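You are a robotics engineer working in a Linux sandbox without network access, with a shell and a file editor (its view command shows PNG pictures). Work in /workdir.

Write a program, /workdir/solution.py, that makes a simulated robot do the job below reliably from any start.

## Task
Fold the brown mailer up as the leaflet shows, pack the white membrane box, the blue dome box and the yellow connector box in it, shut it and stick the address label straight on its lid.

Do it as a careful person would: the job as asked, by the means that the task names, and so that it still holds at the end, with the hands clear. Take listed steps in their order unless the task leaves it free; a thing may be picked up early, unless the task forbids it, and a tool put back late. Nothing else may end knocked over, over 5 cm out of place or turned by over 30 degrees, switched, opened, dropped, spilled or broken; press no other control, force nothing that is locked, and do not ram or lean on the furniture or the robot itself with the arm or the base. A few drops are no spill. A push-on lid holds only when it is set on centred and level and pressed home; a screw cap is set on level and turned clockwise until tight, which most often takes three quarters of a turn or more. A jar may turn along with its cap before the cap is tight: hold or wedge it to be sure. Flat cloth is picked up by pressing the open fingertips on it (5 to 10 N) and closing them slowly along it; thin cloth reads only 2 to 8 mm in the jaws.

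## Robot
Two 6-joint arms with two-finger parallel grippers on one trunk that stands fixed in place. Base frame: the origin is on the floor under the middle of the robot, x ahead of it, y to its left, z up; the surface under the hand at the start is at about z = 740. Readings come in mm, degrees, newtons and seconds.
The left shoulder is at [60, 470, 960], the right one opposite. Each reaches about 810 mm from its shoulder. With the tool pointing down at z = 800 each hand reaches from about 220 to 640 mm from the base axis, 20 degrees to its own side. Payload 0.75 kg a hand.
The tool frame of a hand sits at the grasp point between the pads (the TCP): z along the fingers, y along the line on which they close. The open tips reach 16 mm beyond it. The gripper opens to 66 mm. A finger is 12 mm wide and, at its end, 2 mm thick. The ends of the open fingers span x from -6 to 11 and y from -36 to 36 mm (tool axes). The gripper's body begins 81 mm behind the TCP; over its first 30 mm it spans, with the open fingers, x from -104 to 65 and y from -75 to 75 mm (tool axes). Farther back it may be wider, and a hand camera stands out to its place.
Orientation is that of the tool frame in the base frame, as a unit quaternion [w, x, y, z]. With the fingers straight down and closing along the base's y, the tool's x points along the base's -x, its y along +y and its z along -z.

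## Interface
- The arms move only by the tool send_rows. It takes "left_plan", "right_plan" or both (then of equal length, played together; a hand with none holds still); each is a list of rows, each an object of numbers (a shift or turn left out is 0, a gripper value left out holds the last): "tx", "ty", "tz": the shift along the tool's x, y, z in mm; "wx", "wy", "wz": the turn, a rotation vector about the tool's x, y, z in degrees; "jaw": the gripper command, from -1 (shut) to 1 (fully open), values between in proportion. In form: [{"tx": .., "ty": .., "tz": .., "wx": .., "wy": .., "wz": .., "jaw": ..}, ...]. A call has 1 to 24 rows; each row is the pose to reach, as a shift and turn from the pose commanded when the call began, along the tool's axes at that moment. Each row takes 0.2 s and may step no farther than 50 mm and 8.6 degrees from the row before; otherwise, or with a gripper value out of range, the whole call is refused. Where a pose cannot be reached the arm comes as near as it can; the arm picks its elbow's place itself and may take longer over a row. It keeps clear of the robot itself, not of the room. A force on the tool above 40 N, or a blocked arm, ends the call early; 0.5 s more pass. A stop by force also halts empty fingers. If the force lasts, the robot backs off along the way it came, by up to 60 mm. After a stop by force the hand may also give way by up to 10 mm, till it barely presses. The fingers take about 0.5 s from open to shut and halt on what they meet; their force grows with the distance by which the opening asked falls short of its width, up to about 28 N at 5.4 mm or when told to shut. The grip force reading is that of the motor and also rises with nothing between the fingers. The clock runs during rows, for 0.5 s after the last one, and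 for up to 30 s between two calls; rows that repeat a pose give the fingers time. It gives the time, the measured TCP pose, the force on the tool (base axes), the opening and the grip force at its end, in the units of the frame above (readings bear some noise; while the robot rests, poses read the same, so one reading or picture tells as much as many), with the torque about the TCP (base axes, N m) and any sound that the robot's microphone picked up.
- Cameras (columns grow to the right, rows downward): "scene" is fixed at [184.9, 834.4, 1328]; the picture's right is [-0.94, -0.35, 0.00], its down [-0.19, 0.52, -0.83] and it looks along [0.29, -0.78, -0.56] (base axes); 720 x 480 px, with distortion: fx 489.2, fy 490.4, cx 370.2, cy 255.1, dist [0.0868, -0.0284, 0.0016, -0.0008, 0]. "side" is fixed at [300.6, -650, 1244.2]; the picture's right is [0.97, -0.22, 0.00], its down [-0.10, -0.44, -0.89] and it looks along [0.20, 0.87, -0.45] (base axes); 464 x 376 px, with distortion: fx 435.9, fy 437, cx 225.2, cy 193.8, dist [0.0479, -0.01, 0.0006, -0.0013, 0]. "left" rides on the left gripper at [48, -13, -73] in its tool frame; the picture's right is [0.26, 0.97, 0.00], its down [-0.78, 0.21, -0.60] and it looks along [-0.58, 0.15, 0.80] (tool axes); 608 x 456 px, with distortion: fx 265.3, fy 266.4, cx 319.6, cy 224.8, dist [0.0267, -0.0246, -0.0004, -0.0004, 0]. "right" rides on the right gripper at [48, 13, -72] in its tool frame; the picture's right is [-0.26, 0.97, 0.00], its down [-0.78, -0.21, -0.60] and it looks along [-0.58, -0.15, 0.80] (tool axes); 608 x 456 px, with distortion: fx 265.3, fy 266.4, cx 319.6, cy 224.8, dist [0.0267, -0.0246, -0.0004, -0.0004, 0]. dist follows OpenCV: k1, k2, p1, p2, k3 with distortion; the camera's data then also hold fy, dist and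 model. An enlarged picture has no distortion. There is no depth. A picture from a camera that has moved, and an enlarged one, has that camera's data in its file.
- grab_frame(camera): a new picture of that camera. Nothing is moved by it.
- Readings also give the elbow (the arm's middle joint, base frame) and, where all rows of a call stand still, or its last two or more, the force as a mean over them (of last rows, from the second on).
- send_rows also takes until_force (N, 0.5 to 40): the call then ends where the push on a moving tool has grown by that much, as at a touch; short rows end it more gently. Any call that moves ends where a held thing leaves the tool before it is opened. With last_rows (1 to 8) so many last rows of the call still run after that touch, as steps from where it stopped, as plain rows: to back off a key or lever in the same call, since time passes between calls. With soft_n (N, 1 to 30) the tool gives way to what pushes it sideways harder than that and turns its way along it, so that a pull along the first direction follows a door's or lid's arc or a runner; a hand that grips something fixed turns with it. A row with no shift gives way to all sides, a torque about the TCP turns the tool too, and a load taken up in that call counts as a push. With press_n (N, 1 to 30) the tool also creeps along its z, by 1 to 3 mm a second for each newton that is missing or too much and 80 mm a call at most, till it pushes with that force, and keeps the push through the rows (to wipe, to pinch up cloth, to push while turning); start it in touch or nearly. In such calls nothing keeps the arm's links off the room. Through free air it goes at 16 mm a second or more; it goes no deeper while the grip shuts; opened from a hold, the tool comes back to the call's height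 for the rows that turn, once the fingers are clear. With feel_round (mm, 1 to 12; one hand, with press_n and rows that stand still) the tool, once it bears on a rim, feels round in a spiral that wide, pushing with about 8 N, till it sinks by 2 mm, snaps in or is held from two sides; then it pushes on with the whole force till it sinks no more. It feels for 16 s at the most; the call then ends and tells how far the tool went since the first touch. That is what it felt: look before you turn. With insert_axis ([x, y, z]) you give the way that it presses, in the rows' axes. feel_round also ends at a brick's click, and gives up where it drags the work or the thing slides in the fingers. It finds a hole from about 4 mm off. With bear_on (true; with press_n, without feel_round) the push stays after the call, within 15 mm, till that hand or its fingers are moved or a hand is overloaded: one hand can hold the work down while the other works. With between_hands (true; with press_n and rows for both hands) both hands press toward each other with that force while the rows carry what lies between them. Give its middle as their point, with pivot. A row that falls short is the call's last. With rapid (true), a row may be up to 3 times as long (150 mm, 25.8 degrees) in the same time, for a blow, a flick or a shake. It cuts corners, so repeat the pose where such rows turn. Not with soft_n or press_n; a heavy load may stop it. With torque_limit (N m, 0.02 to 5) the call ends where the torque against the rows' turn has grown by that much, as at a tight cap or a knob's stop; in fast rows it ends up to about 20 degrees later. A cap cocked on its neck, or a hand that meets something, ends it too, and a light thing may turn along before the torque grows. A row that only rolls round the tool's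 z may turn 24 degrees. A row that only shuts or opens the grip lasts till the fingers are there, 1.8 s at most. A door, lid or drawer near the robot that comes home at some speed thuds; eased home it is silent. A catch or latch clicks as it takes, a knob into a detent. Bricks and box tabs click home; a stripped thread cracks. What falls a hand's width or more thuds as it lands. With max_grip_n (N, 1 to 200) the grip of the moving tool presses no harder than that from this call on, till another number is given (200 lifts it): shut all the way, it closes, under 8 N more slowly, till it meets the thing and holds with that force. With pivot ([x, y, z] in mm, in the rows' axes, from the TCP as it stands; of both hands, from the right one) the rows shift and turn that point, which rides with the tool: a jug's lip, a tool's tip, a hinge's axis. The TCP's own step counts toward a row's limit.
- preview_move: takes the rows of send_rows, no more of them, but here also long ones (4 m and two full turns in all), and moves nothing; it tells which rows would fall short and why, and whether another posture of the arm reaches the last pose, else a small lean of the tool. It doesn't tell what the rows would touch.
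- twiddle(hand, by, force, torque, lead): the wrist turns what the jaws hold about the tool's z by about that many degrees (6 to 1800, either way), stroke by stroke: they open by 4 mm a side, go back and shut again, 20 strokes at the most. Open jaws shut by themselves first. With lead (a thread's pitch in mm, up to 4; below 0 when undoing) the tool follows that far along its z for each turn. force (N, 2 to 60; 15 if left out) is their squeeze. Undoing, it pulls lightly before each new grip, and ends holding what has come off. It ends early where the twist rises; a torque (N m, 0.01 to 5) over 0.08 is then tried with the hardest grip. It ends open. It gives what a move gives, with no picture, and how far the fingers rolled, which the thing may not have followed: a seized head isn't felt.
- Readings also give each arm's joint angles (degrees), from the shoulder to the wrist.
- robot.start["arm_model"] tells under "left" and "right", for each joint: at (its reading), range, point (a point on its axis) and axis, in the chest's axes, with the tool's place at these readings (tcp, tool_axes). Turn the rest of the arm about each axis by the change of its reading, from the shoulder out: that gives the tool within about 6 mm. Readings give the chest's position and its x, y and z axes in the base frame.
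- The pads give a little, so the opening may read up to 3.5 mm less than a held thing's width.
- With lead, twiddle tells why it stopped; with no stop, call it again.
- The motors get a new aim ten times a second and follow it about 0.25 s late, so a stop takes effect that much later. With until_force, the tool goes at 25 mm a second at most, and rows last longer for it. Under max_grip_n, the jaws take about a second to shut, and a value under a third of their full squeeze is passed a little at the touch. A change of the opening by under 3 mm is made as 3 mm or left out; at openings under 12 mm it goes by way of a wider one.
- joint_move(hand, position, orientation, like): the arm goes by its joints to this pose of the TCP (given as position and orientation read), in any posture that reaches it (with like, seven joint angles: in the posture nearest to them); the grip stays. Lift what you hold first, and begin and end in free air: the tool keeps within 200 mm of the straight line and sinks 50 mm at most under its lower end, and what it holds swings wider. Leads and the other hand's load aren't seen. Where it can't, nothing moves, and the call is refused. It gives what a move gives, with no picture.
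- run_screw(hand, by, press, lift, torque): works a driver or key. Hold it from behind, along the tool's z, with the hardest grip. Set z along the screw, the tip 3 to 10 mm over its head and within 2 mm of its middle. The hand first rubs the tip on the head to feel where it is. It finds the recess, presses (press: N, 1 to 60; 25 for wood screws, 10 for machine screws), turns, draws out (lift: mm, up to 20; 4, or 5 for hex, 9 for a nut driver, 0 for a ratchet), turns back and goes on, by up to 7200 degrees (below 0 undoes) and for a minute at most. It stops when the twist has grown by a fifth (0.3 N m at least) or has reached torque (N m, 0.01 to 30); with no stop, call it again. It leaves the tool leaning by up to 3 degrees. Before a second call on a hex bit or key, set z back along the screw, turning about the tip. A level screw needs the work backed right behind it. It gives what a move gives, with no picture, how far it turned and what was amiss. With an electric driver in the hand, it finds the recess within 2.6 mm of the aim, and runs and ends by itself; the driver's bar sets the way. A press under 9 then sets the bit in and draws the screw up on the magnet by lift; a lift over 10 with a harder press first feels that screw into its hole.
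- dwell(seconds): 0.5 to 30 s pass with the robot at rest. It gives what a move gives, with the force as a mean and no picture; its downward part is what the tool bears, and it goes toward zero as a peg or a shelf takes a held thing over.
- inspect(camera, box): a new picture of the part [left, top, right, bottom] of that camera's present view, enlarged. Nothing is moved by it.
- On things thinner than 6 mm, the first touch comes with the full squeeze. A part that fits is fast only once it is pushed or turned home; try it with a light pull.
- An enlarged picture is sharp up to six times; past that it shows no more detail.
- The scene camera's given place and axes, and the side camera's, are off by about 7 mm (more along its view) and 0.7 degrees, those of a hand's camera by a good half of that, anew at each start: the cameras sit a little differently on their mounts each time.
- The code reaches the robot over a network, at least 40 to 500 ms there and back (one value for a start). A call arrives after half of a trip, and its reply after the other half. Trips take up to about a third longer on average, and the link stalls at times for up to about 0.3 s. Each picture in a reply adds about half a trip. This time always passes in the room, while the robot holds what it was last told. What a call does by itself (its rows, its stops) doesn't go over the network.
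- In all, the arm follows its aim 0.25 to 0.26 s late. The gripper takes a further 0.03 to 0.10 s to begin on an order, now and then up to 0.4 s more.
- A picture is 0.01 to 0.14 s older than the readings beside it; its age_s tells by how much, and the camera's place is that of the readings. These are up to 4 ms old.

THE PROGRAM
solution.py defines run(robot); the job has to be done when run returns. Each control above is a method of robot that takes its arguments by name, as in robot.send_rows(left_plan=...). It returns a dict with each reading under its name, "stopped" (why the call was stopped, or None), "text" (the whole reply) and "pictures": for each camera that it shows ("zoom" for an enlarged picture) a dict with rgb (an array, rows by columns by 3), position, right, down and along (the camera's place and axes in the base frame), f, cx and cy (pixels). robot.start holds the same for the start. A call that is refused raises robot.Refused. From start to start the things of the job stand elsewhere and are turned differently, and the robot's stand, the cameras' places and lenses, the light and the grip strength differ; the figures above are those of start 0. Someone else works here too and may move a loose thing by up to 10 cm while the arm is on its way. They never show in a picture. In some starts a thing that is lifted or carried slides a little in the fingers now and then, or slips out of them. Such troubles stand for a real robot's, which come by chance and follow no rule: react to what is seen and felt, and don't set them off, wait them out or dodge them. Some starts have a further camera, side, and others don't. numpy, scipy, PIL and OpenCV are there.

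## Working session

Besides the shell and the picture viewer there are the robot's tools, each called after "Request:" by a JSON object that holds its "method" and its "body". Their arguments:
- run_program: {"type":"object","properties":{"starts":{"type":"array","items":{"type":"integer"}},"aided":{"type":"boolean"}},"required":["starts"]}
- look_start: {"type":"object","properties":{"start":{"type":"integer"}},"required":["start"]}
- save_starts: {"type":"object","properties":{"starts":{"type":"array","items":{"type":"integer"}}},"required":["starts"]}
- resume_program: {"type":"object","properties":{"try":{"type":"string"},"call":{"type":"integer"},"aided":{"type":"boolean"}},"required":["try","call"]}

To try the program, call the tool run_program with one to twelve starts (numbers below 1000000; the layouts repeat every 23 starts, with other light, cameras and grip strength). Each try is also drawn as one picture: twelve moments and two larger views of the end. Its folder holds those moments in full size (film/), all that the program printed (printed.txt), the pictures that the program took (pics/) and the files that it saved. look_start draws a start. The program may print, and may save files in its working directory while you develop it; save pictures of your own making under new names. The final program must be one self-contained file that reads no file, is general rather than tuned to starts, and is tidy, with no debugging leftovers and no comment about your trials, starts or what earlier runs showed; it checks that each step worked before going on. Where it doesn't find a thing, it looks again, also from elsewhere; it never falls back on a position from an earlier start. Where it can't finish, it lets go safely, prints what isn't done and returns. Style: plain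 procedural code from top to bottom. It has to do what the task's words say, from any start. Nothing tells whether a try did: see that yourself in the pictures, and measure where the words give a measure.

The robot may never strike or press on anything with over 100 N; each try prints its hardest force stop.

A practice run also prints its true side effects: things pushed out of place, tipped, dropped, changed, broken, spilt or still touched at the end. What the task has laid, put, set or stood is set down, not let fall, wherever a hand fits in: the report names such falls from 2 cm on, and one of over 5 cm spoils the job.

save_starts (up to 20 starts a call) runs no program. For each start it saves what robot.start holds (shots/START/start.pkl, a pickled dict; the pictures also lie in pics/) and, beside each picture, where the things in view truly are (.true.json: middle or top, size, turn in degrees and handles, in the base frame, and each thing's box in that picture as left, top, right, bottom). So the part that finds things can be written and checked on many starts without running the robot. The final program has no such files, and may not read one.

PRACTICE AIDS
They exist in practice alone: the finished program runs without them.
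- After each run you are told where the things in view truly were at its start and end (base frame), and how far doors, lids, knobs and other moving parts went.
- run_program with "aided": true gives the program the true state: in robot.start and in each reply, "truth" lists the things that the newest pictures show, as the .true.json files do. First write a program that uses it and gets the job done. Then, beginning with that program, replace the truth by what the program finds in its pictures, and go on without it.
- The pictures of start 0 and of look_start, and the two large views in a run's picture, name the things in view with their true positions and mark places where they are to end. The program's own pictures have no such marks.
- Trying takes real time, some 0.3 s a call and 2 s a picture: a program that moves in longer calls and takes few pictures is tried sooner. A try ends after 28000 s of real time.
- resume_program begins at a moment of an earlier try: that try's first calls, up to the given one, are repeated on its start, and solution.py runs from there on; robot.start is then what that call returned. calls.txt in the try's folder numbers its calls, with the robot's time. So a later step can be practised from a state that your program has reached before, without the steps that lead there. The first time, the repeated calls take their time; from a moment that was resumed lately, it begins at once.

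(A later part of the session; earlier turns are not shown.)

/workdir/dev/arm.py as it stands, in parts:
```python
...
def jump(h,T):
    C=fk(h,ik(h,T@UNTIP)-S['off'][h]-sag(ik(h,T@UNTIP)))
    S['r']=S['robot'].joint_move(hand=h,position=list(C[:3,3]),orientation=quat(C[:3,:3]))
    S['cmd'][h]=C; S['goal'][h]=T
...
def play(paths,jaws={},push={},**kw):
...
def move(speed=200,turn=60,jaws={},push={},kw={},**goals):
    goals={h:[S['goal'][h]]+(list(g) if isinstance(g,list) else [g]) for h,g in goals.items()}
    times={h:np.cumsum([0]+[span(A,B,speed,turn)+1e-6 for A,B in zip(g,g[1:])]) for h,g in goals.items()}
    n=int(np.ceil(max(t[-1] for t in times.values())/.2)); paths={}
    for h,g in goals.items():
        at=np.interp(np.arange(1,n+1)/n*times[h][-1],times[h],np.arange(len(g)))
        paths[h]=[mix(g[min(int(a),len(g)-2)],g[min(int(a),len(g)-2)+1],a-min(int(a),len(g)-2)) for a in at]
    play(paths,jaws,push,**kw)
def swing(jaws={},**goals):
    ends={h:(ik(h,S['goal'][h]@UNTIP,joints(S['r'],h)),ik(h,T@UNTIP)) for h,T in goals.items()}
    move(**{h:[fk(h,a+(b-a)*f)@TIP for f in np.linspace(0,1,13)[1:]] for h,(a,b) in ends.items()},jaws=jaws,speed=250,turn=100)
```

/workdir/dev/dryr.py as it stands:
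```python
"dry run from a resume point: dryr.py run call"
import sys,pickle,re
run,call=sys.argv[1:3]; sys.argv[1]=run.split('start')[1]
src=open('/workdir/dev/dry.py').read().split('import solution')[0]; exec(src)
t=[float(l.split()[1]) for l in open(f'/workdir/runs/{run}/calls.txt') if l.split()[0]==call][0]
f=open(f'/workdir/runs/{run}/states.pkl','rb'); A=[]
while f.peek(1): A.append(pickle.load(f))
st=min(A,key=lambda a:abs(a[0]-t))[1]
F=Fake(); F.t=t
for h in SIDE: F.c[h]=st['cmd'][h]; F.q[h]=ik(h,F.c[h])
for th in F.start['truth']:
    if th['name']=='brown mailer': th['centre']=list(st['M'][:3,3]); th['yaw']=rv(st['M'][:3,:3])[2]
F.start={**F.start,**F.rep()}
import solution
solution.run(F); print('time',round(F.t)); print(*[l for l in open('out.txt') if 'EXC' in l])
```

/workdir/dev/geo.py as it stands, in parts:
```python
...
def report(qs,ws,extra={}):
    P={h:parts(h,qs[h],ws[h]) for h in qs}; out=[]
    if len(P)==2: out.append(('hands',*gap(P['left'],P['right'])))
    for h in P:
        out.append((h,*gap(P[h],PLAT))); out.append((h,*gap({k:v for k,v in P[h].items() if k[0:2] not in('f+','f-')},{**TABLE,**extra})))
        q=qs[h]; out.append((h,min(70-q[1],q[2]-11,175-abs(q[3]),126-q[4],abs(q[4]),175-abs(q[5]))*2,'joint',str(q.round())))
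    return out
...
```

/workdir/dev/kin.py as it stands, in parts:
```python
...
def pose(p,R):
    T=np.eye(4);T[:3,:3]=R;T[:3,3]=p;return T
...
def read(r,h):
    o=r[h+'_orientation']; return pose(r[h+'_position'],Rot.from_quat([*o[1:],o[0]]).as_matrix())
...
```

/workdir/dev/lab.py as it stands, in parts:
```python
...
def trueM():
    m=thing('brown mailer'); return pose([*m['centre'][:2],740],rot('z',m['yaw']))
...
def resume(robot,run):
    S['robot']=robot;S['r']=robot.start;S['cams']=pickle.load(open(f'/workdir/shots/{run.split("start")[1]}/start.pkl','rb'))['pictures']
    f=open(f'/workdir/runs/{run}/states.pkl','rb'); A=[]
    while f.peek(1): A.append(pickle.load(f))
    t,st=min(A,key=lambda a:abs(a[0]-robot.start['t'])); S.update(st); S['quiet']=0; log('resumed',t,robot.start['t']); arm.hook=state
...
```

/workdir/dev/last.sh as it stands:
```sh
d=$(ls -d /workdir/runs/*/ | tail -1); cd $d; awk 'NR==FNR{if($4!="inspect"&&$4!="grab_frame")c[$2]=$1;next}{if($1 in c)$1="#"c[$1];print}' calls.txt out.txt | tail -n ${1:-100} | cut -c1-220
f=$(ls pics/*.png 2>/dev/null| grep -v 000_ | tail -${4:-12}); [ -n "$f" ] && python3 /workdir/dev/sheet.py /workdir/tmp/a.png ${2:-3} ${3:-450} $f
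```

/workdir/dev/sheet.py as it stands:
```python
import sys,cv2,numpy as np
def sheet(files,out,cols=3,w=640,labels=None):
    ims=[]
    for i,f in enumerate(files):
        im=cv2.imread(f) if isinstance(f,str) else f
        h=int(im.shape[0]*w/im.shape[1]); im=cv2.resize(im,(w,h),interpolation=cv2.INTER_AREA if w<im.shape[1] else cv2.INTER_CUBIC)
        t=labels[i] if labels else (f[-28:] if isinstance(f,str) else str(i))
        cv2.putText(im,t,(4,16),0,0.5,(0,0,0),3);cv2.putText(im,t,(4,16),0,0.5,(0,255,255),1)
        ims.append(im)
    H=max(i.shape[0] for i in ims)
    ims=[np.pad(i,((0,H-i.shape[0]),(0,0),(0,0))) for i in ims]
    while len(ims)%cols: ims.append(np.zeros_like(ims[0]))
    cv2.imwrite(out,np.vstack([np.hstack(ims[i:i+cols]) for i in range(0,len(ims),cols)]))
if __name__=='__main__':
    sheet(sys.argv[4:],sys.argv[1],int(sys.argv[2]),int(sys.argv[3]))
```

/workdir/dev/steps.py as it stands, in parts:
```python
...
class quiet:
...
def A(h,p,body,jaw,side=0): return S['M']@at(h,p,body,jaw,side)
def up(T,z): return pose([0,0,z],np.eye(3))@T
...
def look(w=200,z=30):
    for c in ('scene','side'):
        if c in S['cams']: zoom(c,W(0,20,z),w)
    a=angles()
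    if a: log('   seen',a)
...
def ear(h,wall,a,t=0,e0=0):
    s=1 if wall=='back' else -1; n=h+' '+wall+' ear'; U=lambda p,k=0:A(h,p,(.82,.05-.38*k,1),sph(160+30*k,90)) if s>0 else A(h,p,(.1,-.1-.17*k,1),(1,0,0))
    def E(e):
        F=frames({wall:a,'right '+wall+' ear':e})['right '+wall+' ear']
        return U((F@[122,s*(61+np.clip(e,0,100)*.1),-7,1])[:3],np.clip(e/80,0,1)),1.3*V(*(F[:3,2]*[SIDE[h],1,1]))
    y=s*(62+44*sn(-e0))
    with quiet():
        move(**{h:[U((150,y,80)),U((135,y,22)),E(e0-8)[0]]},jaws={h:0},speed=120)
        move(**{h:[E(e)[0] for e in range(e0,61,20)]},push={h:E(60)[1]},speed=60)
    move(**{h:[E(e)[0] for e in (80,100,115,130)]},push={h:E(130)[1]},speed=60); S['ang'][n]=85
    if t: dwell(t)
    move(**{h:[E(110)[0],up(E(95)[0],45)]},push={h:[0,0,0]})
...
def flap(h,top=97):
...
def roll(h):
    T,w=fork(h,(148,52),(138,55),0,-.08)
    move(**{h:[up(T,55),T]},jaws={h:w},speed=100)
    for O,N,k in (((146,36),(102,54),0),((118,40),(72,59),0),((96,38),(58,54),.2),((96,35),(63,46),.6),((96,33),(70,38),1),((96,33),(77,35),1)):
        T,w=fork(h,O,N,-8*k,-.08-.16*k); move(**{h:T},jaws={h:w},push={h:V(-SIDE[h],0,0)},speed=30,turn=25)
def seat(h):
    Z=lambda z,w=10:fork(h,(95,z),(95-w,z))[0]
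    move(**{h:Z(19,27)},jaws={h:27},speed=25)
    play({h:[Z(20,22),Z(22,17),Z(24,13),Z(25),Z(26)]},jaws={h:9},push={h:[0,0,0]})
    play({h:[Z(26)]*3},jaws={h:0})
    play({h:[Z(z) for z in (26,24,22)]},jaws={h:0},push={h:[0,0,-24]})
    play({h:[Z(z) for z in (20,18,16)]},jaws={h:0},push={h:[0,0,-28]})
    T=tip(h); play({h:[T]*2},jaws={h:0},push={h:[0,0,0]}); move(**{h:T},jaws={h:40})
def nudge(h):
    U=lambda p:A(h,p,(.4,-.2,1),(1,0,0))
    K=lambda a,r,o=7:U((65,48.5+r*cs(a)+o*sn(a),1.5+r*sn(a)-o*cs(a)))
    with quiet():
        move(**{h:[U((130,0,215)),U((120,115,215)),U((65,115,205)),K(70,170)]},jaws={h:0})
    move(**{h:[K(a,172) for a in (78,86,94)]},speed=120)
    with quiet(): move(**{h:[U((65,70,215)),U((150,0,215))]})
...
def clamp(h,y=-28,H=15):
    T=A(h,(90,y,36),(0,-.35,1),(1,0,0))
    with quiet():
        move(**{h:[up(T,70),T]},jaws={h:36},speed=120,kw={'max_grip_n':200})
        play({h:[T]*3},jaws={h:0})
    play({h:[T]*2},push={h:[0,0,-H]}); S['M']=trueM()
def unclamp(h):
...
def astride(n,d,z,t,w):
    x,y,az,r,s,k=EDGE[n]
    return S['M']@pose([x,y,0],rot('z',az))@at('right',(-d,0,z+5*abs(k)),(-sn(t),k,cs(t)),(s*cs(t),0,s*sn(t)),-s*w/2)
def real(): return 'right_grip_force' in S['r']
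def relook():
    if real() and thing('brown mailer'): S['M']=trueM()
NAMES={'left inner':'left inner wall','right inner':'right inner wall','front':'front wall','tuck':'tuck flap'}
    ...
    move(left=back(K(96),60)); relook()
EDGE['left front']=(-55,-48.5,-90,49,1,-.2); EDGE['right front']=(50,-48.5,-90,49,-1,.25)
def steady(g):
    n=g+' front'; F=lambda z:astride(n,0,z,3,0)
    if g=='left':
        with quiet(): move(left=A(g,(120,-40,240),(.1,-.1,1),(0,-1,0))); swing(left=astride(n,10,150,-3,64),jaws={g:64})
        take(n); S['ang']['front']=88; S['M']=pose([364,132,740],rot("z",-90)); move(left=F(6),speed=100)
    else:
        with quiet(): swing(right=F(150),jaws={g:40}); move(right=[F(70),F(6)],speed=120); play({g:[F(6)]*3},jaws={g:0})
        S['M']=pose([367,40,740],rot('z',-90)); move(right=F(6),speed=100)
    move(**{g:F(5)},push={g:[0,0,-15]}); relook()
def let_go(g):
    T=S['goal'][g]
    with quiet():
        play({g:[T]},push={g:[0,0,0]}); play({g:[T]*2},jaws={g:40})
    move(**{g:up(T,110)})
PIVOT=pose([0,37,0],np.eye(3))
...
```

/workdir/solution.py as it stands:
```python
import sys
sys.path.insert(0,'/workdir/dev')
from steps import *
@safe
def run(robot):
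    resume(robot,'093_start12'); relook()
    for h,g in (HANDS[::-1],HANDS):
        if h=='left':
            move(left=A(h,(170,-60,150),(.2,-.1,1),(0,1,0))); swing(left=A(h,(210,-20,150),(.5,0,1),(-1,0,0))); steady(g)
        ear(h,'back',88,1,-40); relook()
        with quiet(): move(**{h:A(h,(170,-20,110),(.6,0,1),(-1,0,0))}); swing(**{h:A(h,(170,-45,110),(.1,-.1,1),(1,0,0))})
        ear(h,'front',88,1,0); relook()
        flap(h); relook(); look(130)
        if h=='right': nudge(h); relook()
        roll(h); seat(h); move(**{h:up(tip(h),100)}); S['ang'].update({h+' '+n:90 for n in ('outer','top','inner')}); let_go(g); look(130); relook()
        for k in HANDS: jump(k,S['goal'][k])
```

```bash
cd /workdir && bash dev/last.sh 90 4 360 8 | cut -c1-130 | grep -v dwell
```

```text
resumed 233.8 233.8
#147 10 r75,21,25 e1,1,-0 w0/16 F2 bw=86 rbe=124
#149 10 r96,15,64 e2,-2,-6 w0/16 F-3 rbe=66
#154 12 r93,-3,23 e18,17,-2 w0/15 F-5,-26,7 366,148,741,-84,0 fw=93 rfe=82
#156 12 r92,-19,67 e-2,-2,-3 w0/16 F-1 366,148,741,-84,0 rfe=44
#158 13 r150,-9,15 e-0,-1,4 w2/20 F-6,-10,7 365,146,742,-85,0 riw=80 rwt=2
#159 13 r133,11,49 e35,19,-20 w4/20 F-5,-24,-8 375,152,751,-80,5 fw=89 low=3 lwt=3 riw=-4 row=6 rwt=89
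#163 13 r98,-11,47 e-3,-3,-0 w0/16 F1 365,145,741,-86,0 fw=92 low=1 lwt=1 riw=19 row=-0 rwt=37
#164 13 r136,-4,30 e6,4,-3 w0/16 F0
#165 13 r142,-9,4 e1,-1,-4 w0/16 F-3,-6,2
#167 13 r92,-13,55 e-5,-5,2 w0/15 F0
#171 13 r124,-8,113 e-1,-0,-2 w40/0 F-1
#175 14 r65,44,170 e0,0,-4 w0/16 F6,8,1 364,144,741,-87,0 bw=93
#177 15 r148,-1,50 e0,-1,-2 w10/0 F1
#178 15 r145,-3,34 e-1,-3,-2 w47/0 F1
#179 15 r115,-2,40 e-4,-2,1 w50/0 F1
#180 15 r91,-2,40 e-4,-1,2 w40/0 F1
#181 15 r91,-7,36 e-4,-2,1 w34/0 F-0
#182 15 r79,-12,38 e-4,-4,2 w26/0 F2
#183 15 r84,-10,36 e-3,-2,2 w19/0 F1
#184 15 r79,-9,21 e-2,-1,2 w28/0 F-4,-8,-0 rfe=41
#185 15 r91,-9,22 e1,-1,-4 w9/0 F4,8,-2 rfe=34
#186 15 r91,-9,24 e1,-1,-2 w0/16 F-1
#187 15 r99,-10,3 e9,-2,-19 w0/16 F-1,-2,14 rfe=10
#188 15 r99,-9,2 e9,-1,-14 w0/15 F0,1,26 fw=90
#189 15 r99,-10,3 e0,-0,0 w0/15 F0,3,6
#190 15 r104,-4,3 e5,5,1 w40/0 F-2,-8,2 rfe=24
#191 15 r103,-4,101 e-1,-0,-2 w40/0 F-2 fw=92
#194 15 l-49,-54,117 e-0,1,1 w40/0 F-2 372,135,741,-89,0 fw=64
#199 9 l-169,-58,152 e1,2,2 w40/0 F0
#200 9 l-229,-21,140 e-1,-1,-2 w40/0 F-1 bw=92
#204 9 r50,-49,6 e-0,-1,-2 w0/16 F-2 358,79,777,-63,46 bw=84 fw=48
#205 9 r52,-49,3 e2,-1,-3 w0/16 F-0,2,11 358,78,777,-63,47 fw=46 l=2
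#208 10 l-121,59,31 e-47,39,6 w0/15 F6,17,14 353,77,780,-62,52 fw=51 lwt=-1 row=2 left hand out of reach, approached as far as the
EXC  RuntimeError('stop')
```

```bash
cd /workdir && python3 - <<'E'
s=open('/workdir/dev/steps.py').read()
s=s.replace("F=lambda z:astride(n,0,z,3,0)","F=lambda z:astride(n,0,z,-8 if g=='left' else -4,0)")
s=s.replace("for e in (80,100,115,130)]","for e in (80,100,120,142+8*s)]")
s=s.replace("def let_go(g):","""def upright(g,t=3):
    T=S['goal'][g]; move(**{g:pose(T[:3,3],astride(g+' front',0,5,t,0)[:3,:3])}); relook()
def let_go(g):""")
s+='''def need(n,lo,hi=200):
    a=[t['now'] for t in S['r']['truth'] if t['name'].endswith(n)]
    if real() and a and not lo<a[0]<hi: look(130); raise RuntimeError(n)
'''
open('/workdir/dev/steps.py','w').write(s)
s=open('/workdir/solution.py').read()
s=s.replace("relook()\n    for","relook(); upright('left',-8)\n    for").replace("ear(h,'front',88,1,0); relook()","ear(h,'front',84,1,0); relook(); need(h+' front ear',62); need(h+' back ear',62)").replace("        roll(h)","        upright(g); roll(h)").replace("let_go(g)","need(h+' outer wall',84); let_go(g)").replace("flap(h); relook(); look(130)","flap(h); relook()")
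open('/workdir/solution.py','w').write(s)
E
python3 dev/dryr.py 093_start12 144| grep -v "inner\|wing"
```

```text
line | [12, 60] | right d405-platform 17
line | [12, 61] | right d405-platform 18
line | [12, 62] | right d405-platform 21
line | [14, 106] | right joint-[  52.0   61.0   22.0    5.0   74.0 -131.0] 19
line | [12, 60] | left d405-platform 17
line | [15, 93] | left joint-[  38.0   23.0  117.0   34.0   26.0 -170.0] 10
time 390
```

Request:
{"method": "resume_program", "body": {"try": "093_start12", "call": 144, "aided": true}}

```text
start 12: the program ran to its end; ended at 352 s after 75 calls; force stops 0; side effects: pk box front is still touched; picture: runs/095_start12/film.png
truly, at the start (base frame, mm): brown mailer middle [395.0, 18.0, 741.0], turned -88.0 degrees; white membrane box middle [310.0, 208.0, 748.0], turned -102.0 degrees; brown mailer inside top [399.0, 18.0, 743.0], turned -88.0 degrees; blue dome box middle [494.0, 276.0, 748.0], turned -14.0 degrees; yellow connector box middle [623.0, 177.0, 748.0], turned -95.0 degrees; address label middle [299.0, -358.0, 815.0], turned -80.0 degrees; brown mailer right front ear middle [328.0, -95.0, 741.0], turned to -0.0 degrees (shut 90.0, open 0.0); brown mailer right outer wall middle [400.0, -100.0, 741.0], turned to -0.0 degrees (shut 90.0, open 0.0); brown mailer right wall top middle [401.0, -128.0, 741.0], turned to 0.0 degrees (shut 90.0, open 0.0); brown mailer right inner wall middle [402.0, -155.0, 741.0], turned to 0.0 degrees (shut 90.0, open 0.0); brown mailer front wall middle [322.0, 15.0, 741.0], turned to 0.0 degrees (shut 90.0, open 0.0); brown mailer right back ear middle [471.0, -90.0, 741.0], turned to 0.0 degrees (shut 90.0, open 0.0); brown mailer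 back wall middle [468.0, 21.0, 741.0], turned to -0.0 degrees (shut 90.0, open 0.0); brown mailer left inner wall middle [388.0, 191.0, 741.0], turned to 0.0 degrees (shut 90.0, open 0.0); brown mailer left wall top middle [389.0, 164.0, 741.0], turned to 0.0 degrees (shut 90.0, open 0.0); brown mailer right lid wing middle [544.0, -76.0, 741.0], turned to 0.0 degrees (shut 90.0, open 0.0)
truly, at the end (base frame, mm): brown mailer middle [375.0, 30.0, 744.0], turned -95.0 degrees; white membrane box middle [490.0, 432.0, 748.0], turned -90.0 degrees; brown mailer inside top [379.0, 30.0, 745.0], turned -95.0 degrees; blue dome box middle [578.0, 420.0, 748.0], turned 1.0 degrees; yellow connector box middle [623.0, 177.0, 748.0], turned -95.0 degrees; address label middle [299.0, -358.0, 815.0], turned -80.0 degrees; brown mailer right front ear middle [338.0, -57.0, 766.0], turned to 89.4 degrees (shut 90.0, open 0.0); brown mailer right inner wall middle [366.0, -56.0, 770.0], turned to 100.1 degrees (shut 90.0, open 0.0); brown mailer front wall middle [325.0, 34.0, 766.0], turned to 89.3 degrees (shut 90.0, open 0.0); brown mailer right outer wall middle [366.0, -63.0, 768.0], turned to 89.5 degrees (shut 90.0, open 0.0); brown mailer left front ear middle [348.0, 138.0, 765.0], turned to 43.8 degrees (shut 90.0, open 0.0); brown mailer right wall top middle [365.0, -60.0, 793.0], turned to 78.9 degrees (shut 90.0, open 0.0); brown mailer left lid wing middle [429.0, 125.0, 843.0], turned to 0.4 degrees (shut 90.0, open 0.0); brown mailer left back ear middle [410.0, 119.0, 769.0], turned to 83.9 degrees (shut 90.0, open 0.0); brown mailer left outer wall middle [385.0, 148.0, 744.0], turned to 0.3 degrees (shut 90.0, open 0.0); brown mailer left inner wall middle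 [388.0, 196.0, 760.0], turned to 42.0 degrees (shut 90.0, open 0.0)
truly, parts that move: brown mailer right front ear turns from 90 (shut) to 0 (open) degrees: -0 at the start, -0 to 166.9 on the way, 89.4 at the end; brown mailer right outer wall turns from 90 (shut) to 0 (open) degrees: -0 at the start, -0.1 to 90.3 on the way, 89.5 at the end; brown mailer right wall top turns from 90 (shut) to 0 (open) degrees: 0 at the start, -2 to 89.8 on the way, 78.9 at the end; brown mailer right inner wall turns from 90 (shut) to 0 (open) degrees: 0 at the start, 0 to 110.9 on the way, 100.1 at the end; brown mailer front wall turns from 90 (shut) to 0 (open) degrees: 0 at the start, 0 to 92.9 on the way, 89.3 at the end; brown mailer right back ear turns from 90 (shut) to 0 (open) degrees: 0 at the start, -41.9 to 145.7 on the way, 89.4 at the end; brown mailer back wall turns from 90 (shut) to 0 (open) degrees: -0 at the start, -0 to 92.8 on the way, 88.9 at the end; brown mailer left inner wall turns from 90 (shut) to 0 (open) degrees: 0 at the start, 0 to 42.1 on the way, 42 at the end
```

```bash
cd /workdir && bash dev/last.sh 90 4 360 8 | cut -c1-130 | grep -v dwell
```

```text
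resumed 233.8 233.8
#145 6 l-54,-50,4 e-1,-1,-2 w2/20 F-0,-1,15 354,136,742,-91,0 fw=82
#148 10 r65,27,25 e-0,0,1 w0/16 F2 bw=83 rbe=145
#150 10 r95,17,66 e1,0,-3 w0/16 F-3 rbe=79
#155 12 r71,-24,29 e-2,-1,3 w0/15 F-2,-6,2 358,140,742,-88,0 rfe=167
#157 12 r94,-19,70 e0,-1,-2 w0/16 F2,6,-2 358,139,741,-88,0 rfe=94
#159 13 r149,-8,13 e-2,-0,2 w3/2 F3 357,139,741,-89,0 rfe=91 riw=76 rwt=5
#160 13 r97,-9,68 e-0,-1,-1 w4/4 F-3,-8,-2 357,139,742,-89,0 rbe=88 riw=13 row=83 rwt=-2
#164 13 r100,-6,48 e-1,2,0 w2/20 F2 357,139,741,-89,0 riw=8 row=80
#165 13 r130,-8,32 e-1,0,-1 w3/20 F0 356,138,742,-89,0 rbe=78 riw=11 row=39 rwt=53
#166 13 r140,-7,9 e-1,1,1 w3/20 F3 356,138,741,-89,0 row=7 rwt=90
#168 13 r99,-7,51 e2,1,-2 w2/20 F-3,-10,-3 356,138,742,-89,0 rbe=88 riw=6 row=82 rwt=14
#172 13 r125,-8,113 e-1,0,-2 w40/0 F-2 rbe=78 riw=21 row=43 rwt=40
#174 14 r65,44,170 e0,0,-4 w0/16 F5,8,-0 bw=93
#176 15 l-55,-49,4 e-2,-1,-2 w2/20 F0,1,10 356,138,741,-90,0 fw=91
#177 15 r149,0,52 e1,0,-1 w10/0 F1 356,138,741,-89,0 rbe=87 row=40
#178 15 r160,18,36 e15,19,-1 w45/0 F-1,-12,7 364,146,741,-84,0 riw=10 rlw=2 row=36 rwt=62
#179 15 r143,34,37 e25,36,-3 w50/0 F1 372,155,742,-78,0 rbe=79 riw=21 rlw=9 row=45 rwt=66
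#180 15 r93,-1,40 e-3,1,2 w41/0 F2 367,150,741,-83,0 fw=93 rbe=86 riw=46 rlw=8 row=77 rwt=55
#181 15 r94,-2,39 e-2,2,4 w35/0 F1 riw=50 row=75 rwt=63
#182 15 r92,-3,40 e-4,5,8 w28/4 F4 riw=73 row=79 rwt=51
#183 15 r79,-7,43 e-7,1,9 w21/9 F3 365,148,742,-84,0 rbe=88 riw=107 row=84 rwt=26
#184 15 r77,-9,27 e-4,-1,8 w27/0 F4 365,147,741,-84,0 rfe=89 riw=89 row=87 rwt=63
#185 15 r85,-15,25 e-5,-7,-1 w10/7 F4,11,0 360,143,741,-87,0 fw=91 rbe=89 riw=109 row=90 rwt=70
#186 15 r85,-15,27 e-5,-7,1 w9/10 F-3 360,142,742,-87,1 riw=111
#187 15 r86,-14,23 e-4,-6,1 w9/20 F-2,-0,26 360,141,741,-87,0 riw=106 rwt=75
#188 15 r86,-13,20 e-4,-5,4 w9/20 F-2,-1,31 fw=89 riw=100 rwt=80 heard: click
#189 15 r86,-14,20 e0,-1,0 w9/20 F3,7,-3 360,141,742,-87,0
#190 15 r88,-13,20 e2,0,0 w40/0 F0 360,141,741,-87,0 fw=91
#191 15 r88,-14,118 e1,-1,-2 w40/0 F-3 bw=88
#194 15 l-51,-49,117 e1,0,1 w40/0 F-2 372,137,741,-89,0
#199 9 l-169,-59,151 e1,1,1 w40/0 F-1 l=0
#200 9 l-228,-19,141 e-0,1,-0 w40/0 F0
#204 9 r48,-49,9 e-2,-0,1 w2/21 F-1 367,42,745,-90,3 fw=89
#205 9 r49,-49,8 e-1,-0,2 w2/20 F1,3,15 366,41,744,-89,3
#208 10 l-65,27,24 e0,0,-1 w0/15 F1 365,40,742,-90,1 fw=88 lbe=155
#210 10 l-95,17,68 e-1,1,-1 w0/15 F-2 366,40,742,-90,1 lbe=85
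#215 12 l-97,-9,24 e-25,14,-3 w0/15 F-5,22,11 377,29,742,-97,0 fw=89 lbe=84 lfe=82
#217 12 l-94,-19,72 e-0,-1,1 w0/15 F-2 375,30,744,-95,3 lfe=44
EXC  RuntimeError('left front ear')
```

```bash
cd /workdir && python3 - <<'E'
s=open('/workdir/dev/steps.py').read()
s=s.replace("-8 if g=='left' else -4","-8")
s=s.replace("142+8*s)]","149+19*s)]").replace("(.1,-.1-.17*k,1)","(.15,-.05-.2*k,1)").replace("for a in (78,86,94)","for a in (78,85,91)")
s=s.replace("(50,-48.5,-90,49,-1,.25)","(55,-48.5,-90,49,-1,.3)").replace("(-55,-48.5,-90,49,1,-.2)","(-55,-48.5,-90,49,1,-.25)")
s=s.replace("        S['M']=pose([367,40,740]","        let_go('left'); move(left=A('left',(170,-60,150),(.2,-.1,1),(0,1,0))); S['M']=pose([367,40,740]")
s=s.replace("""        play({g:[T]},push={g:[0,0,0]}); play({g:[T]*2},jaws={g:40})
    move(**{g:up(T,110)})""","""        play({g:[T]},push={g:[0,0,0]}); play({g:[up(T,4),up(T,8)]},jaws={g:30})
    move(**{g:up(T,110)})""")
open('/workdir/dev/steps.py','w').write(s)
E
cat > solution.py <<'E'
import sys
sys.path.insert(0,'/workdir/dev')
from steps import *
@safe
def run(robot):
    resume(robot,'095_start12'); relook()
    for h,g in (HANDS[::-1],HANDS):
        if h=='left':
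            steady(g); swing(left=A(h,(210,-20,150),(.8,0,1),(-1,0,0)))
        ear(h,'back',86,1,-40); relook()
        with quiet(): move(**{h:A(h,(170,-20,110),(.7,0,1),(-1,0,0))}); swing(**{h:A(h,(170,-45,110),(.1,-.1,1),(1,0,0))})
        ear(h,'front',82,1,0); relook(); need(h+' front ear',62); need(h+' back ear',62)
        flap(h); relook()
    nudge(h); upright(g,1)
    for h,g in (HANDS,HANDS[::-1]):
        roll(h); seat(h); move(**{h:up(tip(h),80)}); S['ang'].update({h+' '+n:90 for n in ('outer','top','inner')}); need(h+' outer wall',84); let_go(g); relook()
        for k in HANDS: jump(k,S['goal'][k])
        if h=='left': swing(right=A(g,(170,-20,150),(.2,-.1,1),(1,0,0))); clamp(h,-10)
    look(130)
E
python3 dev/dryr.py 095_start12 145| grep -v "rail-.* inner"
```

```text
line | [10, 60] | right cam-right wing 6
line | [10, 61] | right rail-right wing 7
line | [10, 62] | right rail-right wing 0 | right joint-[ 56.0  43.0  92.0  60.0   9.0 -18.0] 17
line | [12, 60] | right d405-platform 21
line | [12, 61] | right d405-platform 17
line | [12, 62] | right d405-platform 23
line | [9, 244] | right d405-right inner 6
line | [10, 60] | left cam-left wing 6
line | [10, 61] | left rail-left wing 7
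line | [10, 62] | left rail-left wing 0
line | [12, 60] | left d405-platform 21
line | [16, 93] | left joint-[  38.0   23.0  117.0   34.0   26.0 -170.0] 10
line | [16, 93] | left cam-left wing 6
line | [16, 99] | left cam-left wing 7
line | [16, 93] | hands rail-rail 6
line | [16, 93] | hands rail-f-1 -10
line | [16, 93] | right cam-right wing 6
line | [16, 93] | hands rail-rail -12
line | [16, 96] | hands rail-motor -13
line | [16, 97] | hands rail-rail -12
line | [16, 98] | hands rail-rail -12
line | [16, 99] | hands rail-rail -12 | right cam-right wing 7
line | [16] | hands wrist-rail -22
line | [16, 251] | hands wrist-rail -22
line | [16, 252] | hands rail-f-1 -12 | left cam-tuck 7
time 399
```

```bash
cd /workdir && python3 - <<'E'
s=open('/workdir/dev/steps.py').read()
s=s.replace("push={h:[0,0,-H]}); S['M']=trueM()","push={h:[0,0,-H]}); relook()").replace("49,-1,.3)","49,-1,.25)")
s=s.replace("np.clip(e/80,0,1))","np.interp(e,[0,80,110,168],[0,1,1,1.3]))").replace("sph(160+30*k,90)","sph(160+30*min(k,1),90)").replace("(.82,.05-.38*k,1)","(.82+.08*k,.05-.38*k,1)")
open('/workdir/dev/steps.py','w').write(s)
E
python3 dev/dryr.py 095_start12 145| grep -v "rail-.* inner"
```

```text
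line | [10, 60] | right cam-right wing 6
line | [10, 61] | right rail-right wing 8
line | [10, 62] | right rail-right wing 4 | right joint-[ 57.0  48.0  84.0  59.0   5.0 -19.0] 10
line | [12, 60] | right d405-platform 21
line | [12, 61] | right d405-platform 17
line | [12, 62] | right d405-platform 20
line | [9, 244] | right d405-right inner 8
line | [10, 60] | left cam-left wing 6
line | [10, 61] | left rail-left wing 8
line | [12, 60] | left d405-platform 21
line | [16, 93] | left joint-[  38.0   23.0  117.0   34.0   26.0 -170.0] 10
line | [16, 93] | left cam-left wing 6
line | [16, 99] | left cam-left wing 7
line | [16, 93] | right cam-right wing 6
line | [16, 99] | right cam-right wing 7
time 398
```

```bash
cd /workdir && sed -i 's/(.82+.08\*k,.05-.38\*k,1)/(.82+k*(.14 if h=="left" else -.3),.05-.42*k,1)/' dev/steps.py && sed -i 's/,abs(q\[4\]),175/,abs(q[4])-5,175/' dev/geo.py && python3 dev/dryr.py 095_start12 145| grep -v "rail-.* inner" | grep "\[10,\|joint"
```

```text
line | [10, 60] | right cam-right wing 6
line | [10, 61] | right rail-right wing 4
line | [10, 62] | right d405-tuck -1
line | [10, 60] | left cam-left wing 6
line | [16, 93] | left joint-[  38.0   23.0  117.0   34.0   26.0 -170.0] 10
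```

```bash
cd /workdir && sed -i 's/else -.3),.05-.42\*k/else -.25),.05-.44*k/' dev/steps.py && python3 dev/dryr.py 095_start12 145| grep -v "rail-.* inner" | grep "\[10,\|joint"
```

```text
line | [10, 60] | right cam-right wing 6
line | [10, 61] | right rail-right wing 5 | right joint-[55.0 42.0 90.0 24.0 15.0 27.0] 19
line | [10, 62] | right d405-tuck 3
line | [10, 60] | left cam-left wing 6
line | [16, 93] | left joint-[  38.0   23.0  117.0   34.0   26.0 -170.0] 10
```

Request:
{"method": "resume_program", "body": {"try": "095_start12", "call": 145, "aided": true}}

```text
start 12: the program ran to its end; ended at 395 s after 104 calls; force stops 1, the hardest at 44 N; side effects: pk box right front ear is still touched; pk box right inner is still touched; pk box left side is still touched; pk box left inner is still touched; picture: runs/096_start12/film.png
truly, at the start (base frame, mm): brown mailer middle [395.0, 18.0, 741.0], turned -88.0 degrees; white membrane box middle [310.0, 208.0, 748.0], turned -102.0 degrees; brown mailer inside top [399.0, 18.0, 743.0], turned -88.0 degrees; blue dome box middle [494.0, 276.0, 748.0], turned -14.0 degrees; yellow connector box middle [623.0, 177.0, 748.0], turned -95.0 degrees; address label middle [299.0, -358.0, 815.0], turned -80.0 degrees; brown mailer right front ear middle [328.0, -95.0, 741.0], turned to -0.0 degrees (shut 90.0, open 0.0); brown mailer right outer wall middle [400.0, -100.0, 741.0], turned to -0.0 degrees (shut 90.0, open 0.0); brown mailer right wall top middle [401.0, -128.0, 741.0], turned to 0.0 degrees (shut 90.0, open 0.0); brown mailer right inner wall middle [402.0, -155.0, 741.0], turned to 0.0 degrees (shut 90.0, open 0.0); brown mailer front wall middle [322.0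, 15.0, 741.0], turned to 0.0 degrees (shut 90.0, open 0.0); brown mailer right back ear middle [471.0, -90.0, 741.0], turned to 0.0 degrees (shut 90.0, open 0.0); brown mailer back wall middle [468.0, 21.0, 741.0], turned to -0.0 degrees (shut 90.0, open 0.0); brown mailer left inner wall middle [388.0, 191.0, 741.0], turned to 0.0 degrees (shut 90.0, open 0.0); brown mailer left wall top middle [389.0, 164.0, 741.0], turned to 0.0 degrees (shut 90.0, open 0.0); brown mailer right lid wing middle [544.0, -76.0, 741.0], turned to 0.0 degrees (shut 90.0, open 0.0)
truly, at the end (base frame, mm): brown mailer middle [374.0, 42.0, 742.0], turned -91.0 degrees; white membrane box middle [490.0, 432.0, 748.0], turned -90.0 degrees; brown mailer inside top [378.0, 42.0, 743.0], turned -91.0 degrees; blue dome box middle [578.0, 420.0, 748.0], turned 1.0 degrees; yellow connector box middle [623.0, 177.0, 748.0], turned -95.0 degrees; address label middle [299.0, -358.0, 815.0], turned -80.0 degrees; brown mailer left wall top middle [376.0, 131.0, 791.0], turned to 86.3 degrees (shut 90.0, open 0.0); brown mailer right inner wall middle [372.0, -78.0, 761.0], turned to -30.0 degrees (shut 90.0, open 0.0); brown mailer left front ear middle [348.0, 132.0, 764.0], turned to 89.9 degrees (shut 90.0, open 0.0); brown mailer left inner wall middle [376.0, 128.0, 767.0], turned to 94.3 degrees (shut 90.0, open 0.0); brown mailer left outer wall middle [376.0, 135.0, 766.0], turned to 90.5 degrees (shut 90.0, open 0.0); brown mailer right front ear middle [344.0, -54.0, 765.0], turned to 71.9 degrees (shut 90.0, open 0.0); brown mailer right back ear middle [400.0, -51.0, 765.0], turned to 84.6 degrees (shut 90.0, open 0.0); brown mailer right outer wall middle [372.0, -76.0, 742.0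], turned to -0.9 degrees (shut 90.0, open 0.0); brown mailer right wall top middle [371.0, -97.0, 742.0], turned to 163.6 degrees (shut 90.0, open 0.0); brown mailer left back ear middle [403.0, 131.0, 764.0], turned to 89.9 degrees (shut 90.0, open 0.0)
truly, parts that move: brown mailer right front ear turns from 90 (shut) to 0 (open) degrees: -0 at the start, -0 to 158.2 on the way, 71.9 at the end; brown mailer right outer wall turns from 90 (shut) to 0 (open) degrees: -0 at the start, -0.9 to 83.1 on the way, -0.9 at the end; brown mailer right wall top turns from 90 (shut) to 0 (open) degrees: 0 at the start, -2.4 to 164.1 on the way, 163.6 at the end; brown mailer right inner wall turns from 90 (shut) to 0 (open) degrees: 0 at the start, -51.9 to 77.9 on the way, -30 at the end; brown mailer front wall turns from 90 (shut) to 0 (open) degrees: 0 at the start, 0 to 91.9 on the way, 88.3 at the end; brown mailer right back ear turns from 90 (shut) to 0 (open) degrees: 0 at the start, -42.3 to 163.1 on the way, 84.6 at the end; brown mailer back wall turns from 90 (shut) to 0 (open) degrees: -0 at the start, -0 to 90.6 on the way, 90.4 at the end; brown mailer left inner wall turns from 90 (shut) to 0 (open) degrees: 0 at the start, 0 to 109.9 on the way, 94.3 at the end
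```

```bash
cd /workdir && bash dev/last.sh 90 4 360 8 | cut -c1-130 | grep -v dwell
```

```text
resumed 234.7 234.7
#148 10 r59,36,27 e-1,-0,2 w0/15 F2 354,136,741,-91,0 bw=79 rbe=162
#150 10 r95,20,68 e1,2,-2 w0/15 F-2 354,136,742,-91,0 rbe=89
#155 12 r74,-24,30 e-1,-1,2 w0/16 F-2,-6,1 357,138,742,-89,0 rfe=158
#157 12 r95,-20,70 e1,-1,-3 w0/16 F-2 356,138,741,-89,0 rfe=87
#159 13 r150,-9,14 e-1,-1,3 w2/20 F-4,-7,6 355,137,741,-90,0 rfe=85 riw=78 rwt=4
#160 13 r100,-7,69 e2,1,0 w2/20 F-3,-9,-1 356,138,741,-89,0 rfe=88 riw=7 row=82 rwt=-2
#164 13 r102,-7,47 e1,1,0 w2/20 F1 riw=9 row=77 rwt=0
#165 13 r130,-8,32 e-1,0,-1 w3/20 F-1 355,137,742,-90,0 rfe=85 riw=10 row=40 rwt=52
#166 13 r141,-8,8 e-1,-0,0 w3/20 F3 355,137,741,-90,0 row=7 rwt=90
#168 13 r98,-8,51 e2,0,-2 w2/20 F-4,-10,-2 356,137,742,-90,0 rfe=88 riw=6 row=83 rwt=13
#172 13 r125,-9,113 e-0,-1,-2 w40/0 F-2 355,137,741,-90,0 rfe=85 riw=21 row=43 rwt=39
#178 9 l-52,-49,115 e1,-1,-1 w30/0 F-2 357,136,742,-90,0 l=2 rfe=76
#179 9 l-169,-61,151 e1,-1,1 w30/0 F-0
#180 9 r54,-48,6 e-1,0,-1 w2/20 F1 367,41,742,-89,0
#181 9 r54,-48,6 e-1,0,-0 w2/20 F3,4,15 367,40,742,-89,0
#182 9 l-221,-19,139 e1,1,-1 w30/0 F-1
#185 10 l-59,35,23 e0,-2,-2 w0/16 F2 366,40,742,-89,0 bw=81 lbe=166
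#187 10 l-97,17,69 e-3,-1,-2 w0/16 F-3 lbe=92
#192 12 l-76,-21,28 e-1,2,1 w0/16 F2 372,35,742,-93,0 fw=80 lbe=90 lfe=169 rbe=88 rfe=78 row=41
#194 12 l-94,-20,71 e-0,-1,-2 w0/16 F-2 lfe=94
#196 13 l-152,-8,11 e-1,0,-1 w3/5 F4 371,35,741,-93,0 lfe=92 liw=76 lwt=5
#197 13 l-98,-9,66 e-0,-1,-3 w3/5 F-1 371,35,742,-93,1 fw=82 liw=6 low=86 lwt=-2
#201 13 l-102,-6,46 e-1,2,-1 w2/20 F0 371,36,742,-92,0 liw=9 low=80
#202 13 l-129,-9,34 e1,-1,1 w6/20 F-5,4,7 370,37,741,-92,0 liw=11 low=44 lwt=51
#203 13 l-144,-9,7 e-3,-1,-1 w2/20 F4 370,36,742,-92,0 liw=10 low=2 lwt=93
#205 13 l-98,-5,53 e-1,3,0 w2/20 F2 371,35,741,-93,0 liw=2 low=86 lwt=12
#209 13 l-123,-8,114 e2,0,-1 w40/0 F-2 liw=17 lwt=38
#211 14 l-63,54,173 e2,2,-1 w0/16 F1 371,35,742,-93,0 bw=90
#213 14 r54,-47,5 e1,2,-1 w2/20 F0,-0,15 371,35,741,-92,0 fw=88 row=26
#214 16 l-149,0,51 e-2,0,-2 w10/0 F1 371,35,741,-93,0 low=46
#215 16 l-147,1,36 e-1,1,0 w48/0 F4 liw=37 low=67 lwt=68
#216 16 l-117,-0,40 e2,-1,-0 w51/0 F1 liw=39 low=80 lwt=57
#217 16 l-96,1,38 e-0,2,0 w41/0 F2 liw=41 low=90 lwt=54
#218 16 l-96,-1,36 e-0,4,1 w35/0 F1 liw=46 lwt=63
#219 16 l-83,-2,38 e0,6,3 w27/1 F4 liw=54 lwt=75
#220 16 l-86,-2,36 e0,6,2 w18/2 F2 372,35,741,-93,0 lbe=92 liw=67 lwt=85
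#221 16 l-82,-4,21 e-0,4,2 w27/4 F4 372,34,741,-93,0 lbe=90 lfe=90
#222 16 l-92,-7,22 e-2,1,-4 w9/5 F-6 370,35,742,-92,0 liw=110 lwt=70
#223 16 l-92,-9,22 e-2,-1,-4 w9/13 F-1 369,36,742,-91,0
#224 16 l-93,-9,15 e-3,-1,-7 w9/13 F3,-5,15 369,36,741,-91,0 liw=97 lwt=83 heard: click
#225 16 l-93,-11,5 e-3,-3,-11 w9/14 F5,-7,13
#226 16 l-92,-11,5 e0,0,-0 w9/15 F-4,6,8
#227 16 l-93,-9,5 e-0,2,0 w40/0 F2 liw=93 lwt=86
#228 16 l-90,-9,86 e3,1,1 w40/0 F-2 369,36,741,-92,0
#231 16 r51,-48,116 e-1,3,-0 w30/0 F-3 370,36,741,-92,0
#234 18 r170,-19,150 e-0,1,0 w30/0 F-0
#237 18 l-91,-10,35 e-1,-0,-1 w9/21 F1,-2,12 370,35,741,-92,0 liw=95
#238 16 r148,1,52 e0,1,0 w11/0 F2 rfe=79 rwt=34
#239 16 r147,-1,34 e1,-1,-2 w48/0 F2 row=28
#240 16 r122,3,41 e4,3,1 w49/3 F-6,-11,9 371,36,741,-91,0 rfe=83 row=44 rwt=80
#241 16 r90,4,51 e-8,6,14 w46/8 F-2,-5,14 372,37,741,-91,0 rfe=88 riw=-49 row=79 rwt=113
#242 16 r96,5,49 e-4,10,16 w44/18 F-4,-9,17 riw=-52 row=70 rwt=128
#243 16 r91,6,43 e8,14,8 w34/16 F-5,-12,14 rfe=83 riw=-31 row=40 rwt=143
#244 16 r91,6,44 e4,14,10 w26/12 F-0,-9,13 riw=-14 row=34 rwt=132
#245 16 r90,8,37 e8,16,18 w31/8 F-9,-18,25 374,40,741,-91,0 rfe=85 riw=-24 row=27 rwt=144
#246 16 r101,8,29 e11,16,3 w14/20 F4 374,42,741,-91,0 rbe=85 rfe=71 riw=-8 row=-0 rwt=141
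#247 16 r100,8,29 e10,16,3 w13/20 F0,-7,7 riw=-14 rwt=146
#248 16 r99,8,27 e9,16,5 w13/20 F3,-3,29 riw=-31 rwt=164
#249 16 r99,7,27 e9,15,11 w14/19 F-2,-2,8 374,42,742,-91,0 stopped: stopped in row 4 (right hand): the force on the tool passed it
EXC  RuntimeError('stop')
```

```bash
cd /workdir; for r in 065 067 069 070 071; do echo == $r; tail -n +6 runs/${r}_start12/solution.py; done; cut -c1-120 runs/069_start12/out.txt | grep -v dwell
```

```text
== 065
    resume(robot,'063_start12'); S['M']=trueM(); ang=S['ang']=dict(TRAY)
    for h,g in (HANDS[::-1],HANDS):
        with quiet(): swing(**{g:A(g,(110,-40,130),(0,-.35,1),(1,0,0)),h:A(h,(150,0,170),(.2,0,1),(0,-1,0))})
        clamp(g)
        wing(h)
        if h=='right': unclamp(g)
    S['M']=trueM(); tuck(h); look(150); shut(h); look(150)
== 067
    resume(robot,'065_start12'); S['M']=trueM(); ang=S['ang']; h,g=HANDS
    M=pose([355,105,740],rot('z',-90)); D=M@np.linalg.inv(S['M']); S['M']=M
    move(left=D@up(S['goal'][h],30),right=D@S['goal'][g],speed=60,push={g:[0,0,-4]}); play({g:[S['goal'][g]]*2},push={g:[0,0,-12]})
    if 'left_grip_force' in S['r']: S['M']=trueM()
    tuck(h); look(150); shut(h,g); look(150)
    if 'left_grip_force' in S['r']: S['M']=trueM()
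    K=lambda l:A(h,(frames({'back':89,'lid':l})['lid']@[5,176,-3,1])[:3],(.2,.25-.25*min(l,80)/80,1),(0,-1,0))
    with quiet(): move(left=[up(S['goal'][h],40),up(K(10),30),K(15)],jaws={h:0})
    for ls in ((30,45),(55,),(62,),(68,),(75,),(82,),(88,),(92,)): ang['lid']=ls[-1]; move(left=[K(l) for l in ls],speed=50)
    play({h:[K(92)]*3},push={h:[0,0,-15]}); dwell(3)
    unhold(h); dwell(3); look(150)
== 069
    resume(robot,'067_start12'); ang=S['ang']; h,g=HANDS
    for l in (-20,0): T,w=ridge(h,l,140); ang['lid']=l; move(left=T,jaws={h:w},speed=40,push={h:[0,0,-4]})
    unclamp(g); move(**{g:A(g,(190,-40,150),(0,-.35,1),(1,0,0))})
    for ls in ((15,30),(45,58),(66,),(74,)): ang['lid']=ls[-1]; move(left=[ridge(h,l,140)[0] for l in ls],speed=40,turn=35,push={h:[0,0,-2]})
    look(120)
    def K(l,t,w): return A(h,(frames({'back':90,'lid':l})['lid']@[30,163,-1.5,1])[:3],(.1,-sn(t),cs(t)),(0,-1,0),-w/2)
    for l,t,w in ((75,20,30),(77,8,36),(82,0,36),(87,0,36),(91,0,36)): ang['lid']=l; move(left=K(l,t,w),jaws={h:w},speed=30,turn=30)
    play({h:[K(91,0,36)]*3},push={h:[0,0,-15]}); dwell(3)
    unhold(h); dwell(3); look(120); dwell(10)
== 070
    resume(robot,'069_start12'); S['M']=trueM(); ang=S['ang']; ang['tuck']=90
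    L=pose([299,-358,815.3],rot('z',-80))
    jump('right',up(S['goal']['right'],40))
    swing(left=A('left',(90,0,150),(.3,0,1),(-1,0,0)),right=up(nip(L,50,d=25),110),jaws={'right':24,'left':0})
    move(right=[up(nip(L,d=35),30),nip(L,d=35)]); hzoom('right',(0,0,608,456))
    move(right=nip(L),speed=40); zoom('scene',L[:3,3],70)
    play({'right':[nip(L)]*4},jaws={'right':0}); zoom('scene',L[:3,3],70); lab()
    move(right=nip(L@pose([-3,-4,15],np.eye(3))),speed=20); zoom('scene',L[:3,3],70); lab()
    move(right=nip(L@pose([-10,-15,55],np.eye(3))),speed=30); zoom('scene',L[:3,3]+[0,0,30],70); lab(); hzoom('right',(0,0,608,456))
== 071
    resume(robot,'070_start12')
    N=lambda x,z,d=0:nip(S['M']@pose([22+x,0,52+z],np.eye(3)),d=d); see=lambda:(zoom('scene',W(25,0,55),75),lab())
    move(right=[up(S['goal']['right'],30),N(-7,110),N(-7,45)]); see()
    move(right=[N(-7,32),N(-3,20),N(0,5)],speed=20); see()
    U=lambda x,y:A('left',(-22-x,y,52),(0,0,1),(-1,0,0))
    press('left',U(-18,0),7,20); lab()
    move(right=N(0,9),jaws={'right':12},speed=10); see()
    move(right=N(0,9,25),speed=20); see()
    move(right=N(0,60,90)); unhold('left'); see()
    for y in (0,14,-14):
        with quiet():
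            press('left',U(0,y),7,0); T=S['goal']['left']; play({'left':[T]*8},jaws={'left':66}); unhold('left')
    see()
resumed 460.6 460.6
461.9 7  l-35,76,115 e-1,-1,-8 w19/4 F-2 359,103,742,-90,0 bw=90 l=-24 tf=150
463.9 7  l-36,43,124 e-3,2,-2 w18/2 F-0 359,103,742,-89,0 l=-6 tf=144 stopped: stopped in row 4 (left hand): the held th
464.7 7  l-36,43,123 e-3,2,-3 w18/2 F4 r87,-28,34 e2,2,-2 w9/20 F8 359,104,741,-89,0 
468.8 8  r188,-41,149 e-2,-1,-1 w36/0 F-0 357,103,741,-90,0 
470.4 9  l-35,8,110 e-2,2,0 w19/4 F4  l=23 tf=146
472.4 9  l-34,-26,74 e-1,-2,-4 w19/5 F8 358,102,741,-89,0 l=59 tf=148
473.4 9  l-33,-29,64 e-0,-1,-4 w20/6 F4  l=67
474.3 9  l-34,-31,53 e-1,-1,-4 w20/7 F5  l=75 tf=146
476.1 12  l-28,-43,57 e1,0,-2 w30/5 F4 358,99,741,-89,0 tf=121
477.0 12  l-29,-33,62 e1,0,-2 w35/2 F4 358,100,741,-88,0 tf=100
478.5 12  l-30,-35,59 e0,-1,-2 w37/0 F3  l=82 tf=96
479.3 12  l-30,-35,52 e0,-1,-3 w37/1 F4  l=89 tf=90
480.1 12  l-30,-36,49 e-0,-1,-2 w37/0 F10 358,101,741,-88,0 l=91 tf=88
481.2 13  l-30,-36,49 e-0,-1,-1 w37/0 F10  
485.8 14  l-30,-35,57 e-0,-0,-2 w37/0 F-3 357,102,741,-88,0 
486.7 14  l-31,-35,118 e-1,0,-3 w37/0 F-2  
```

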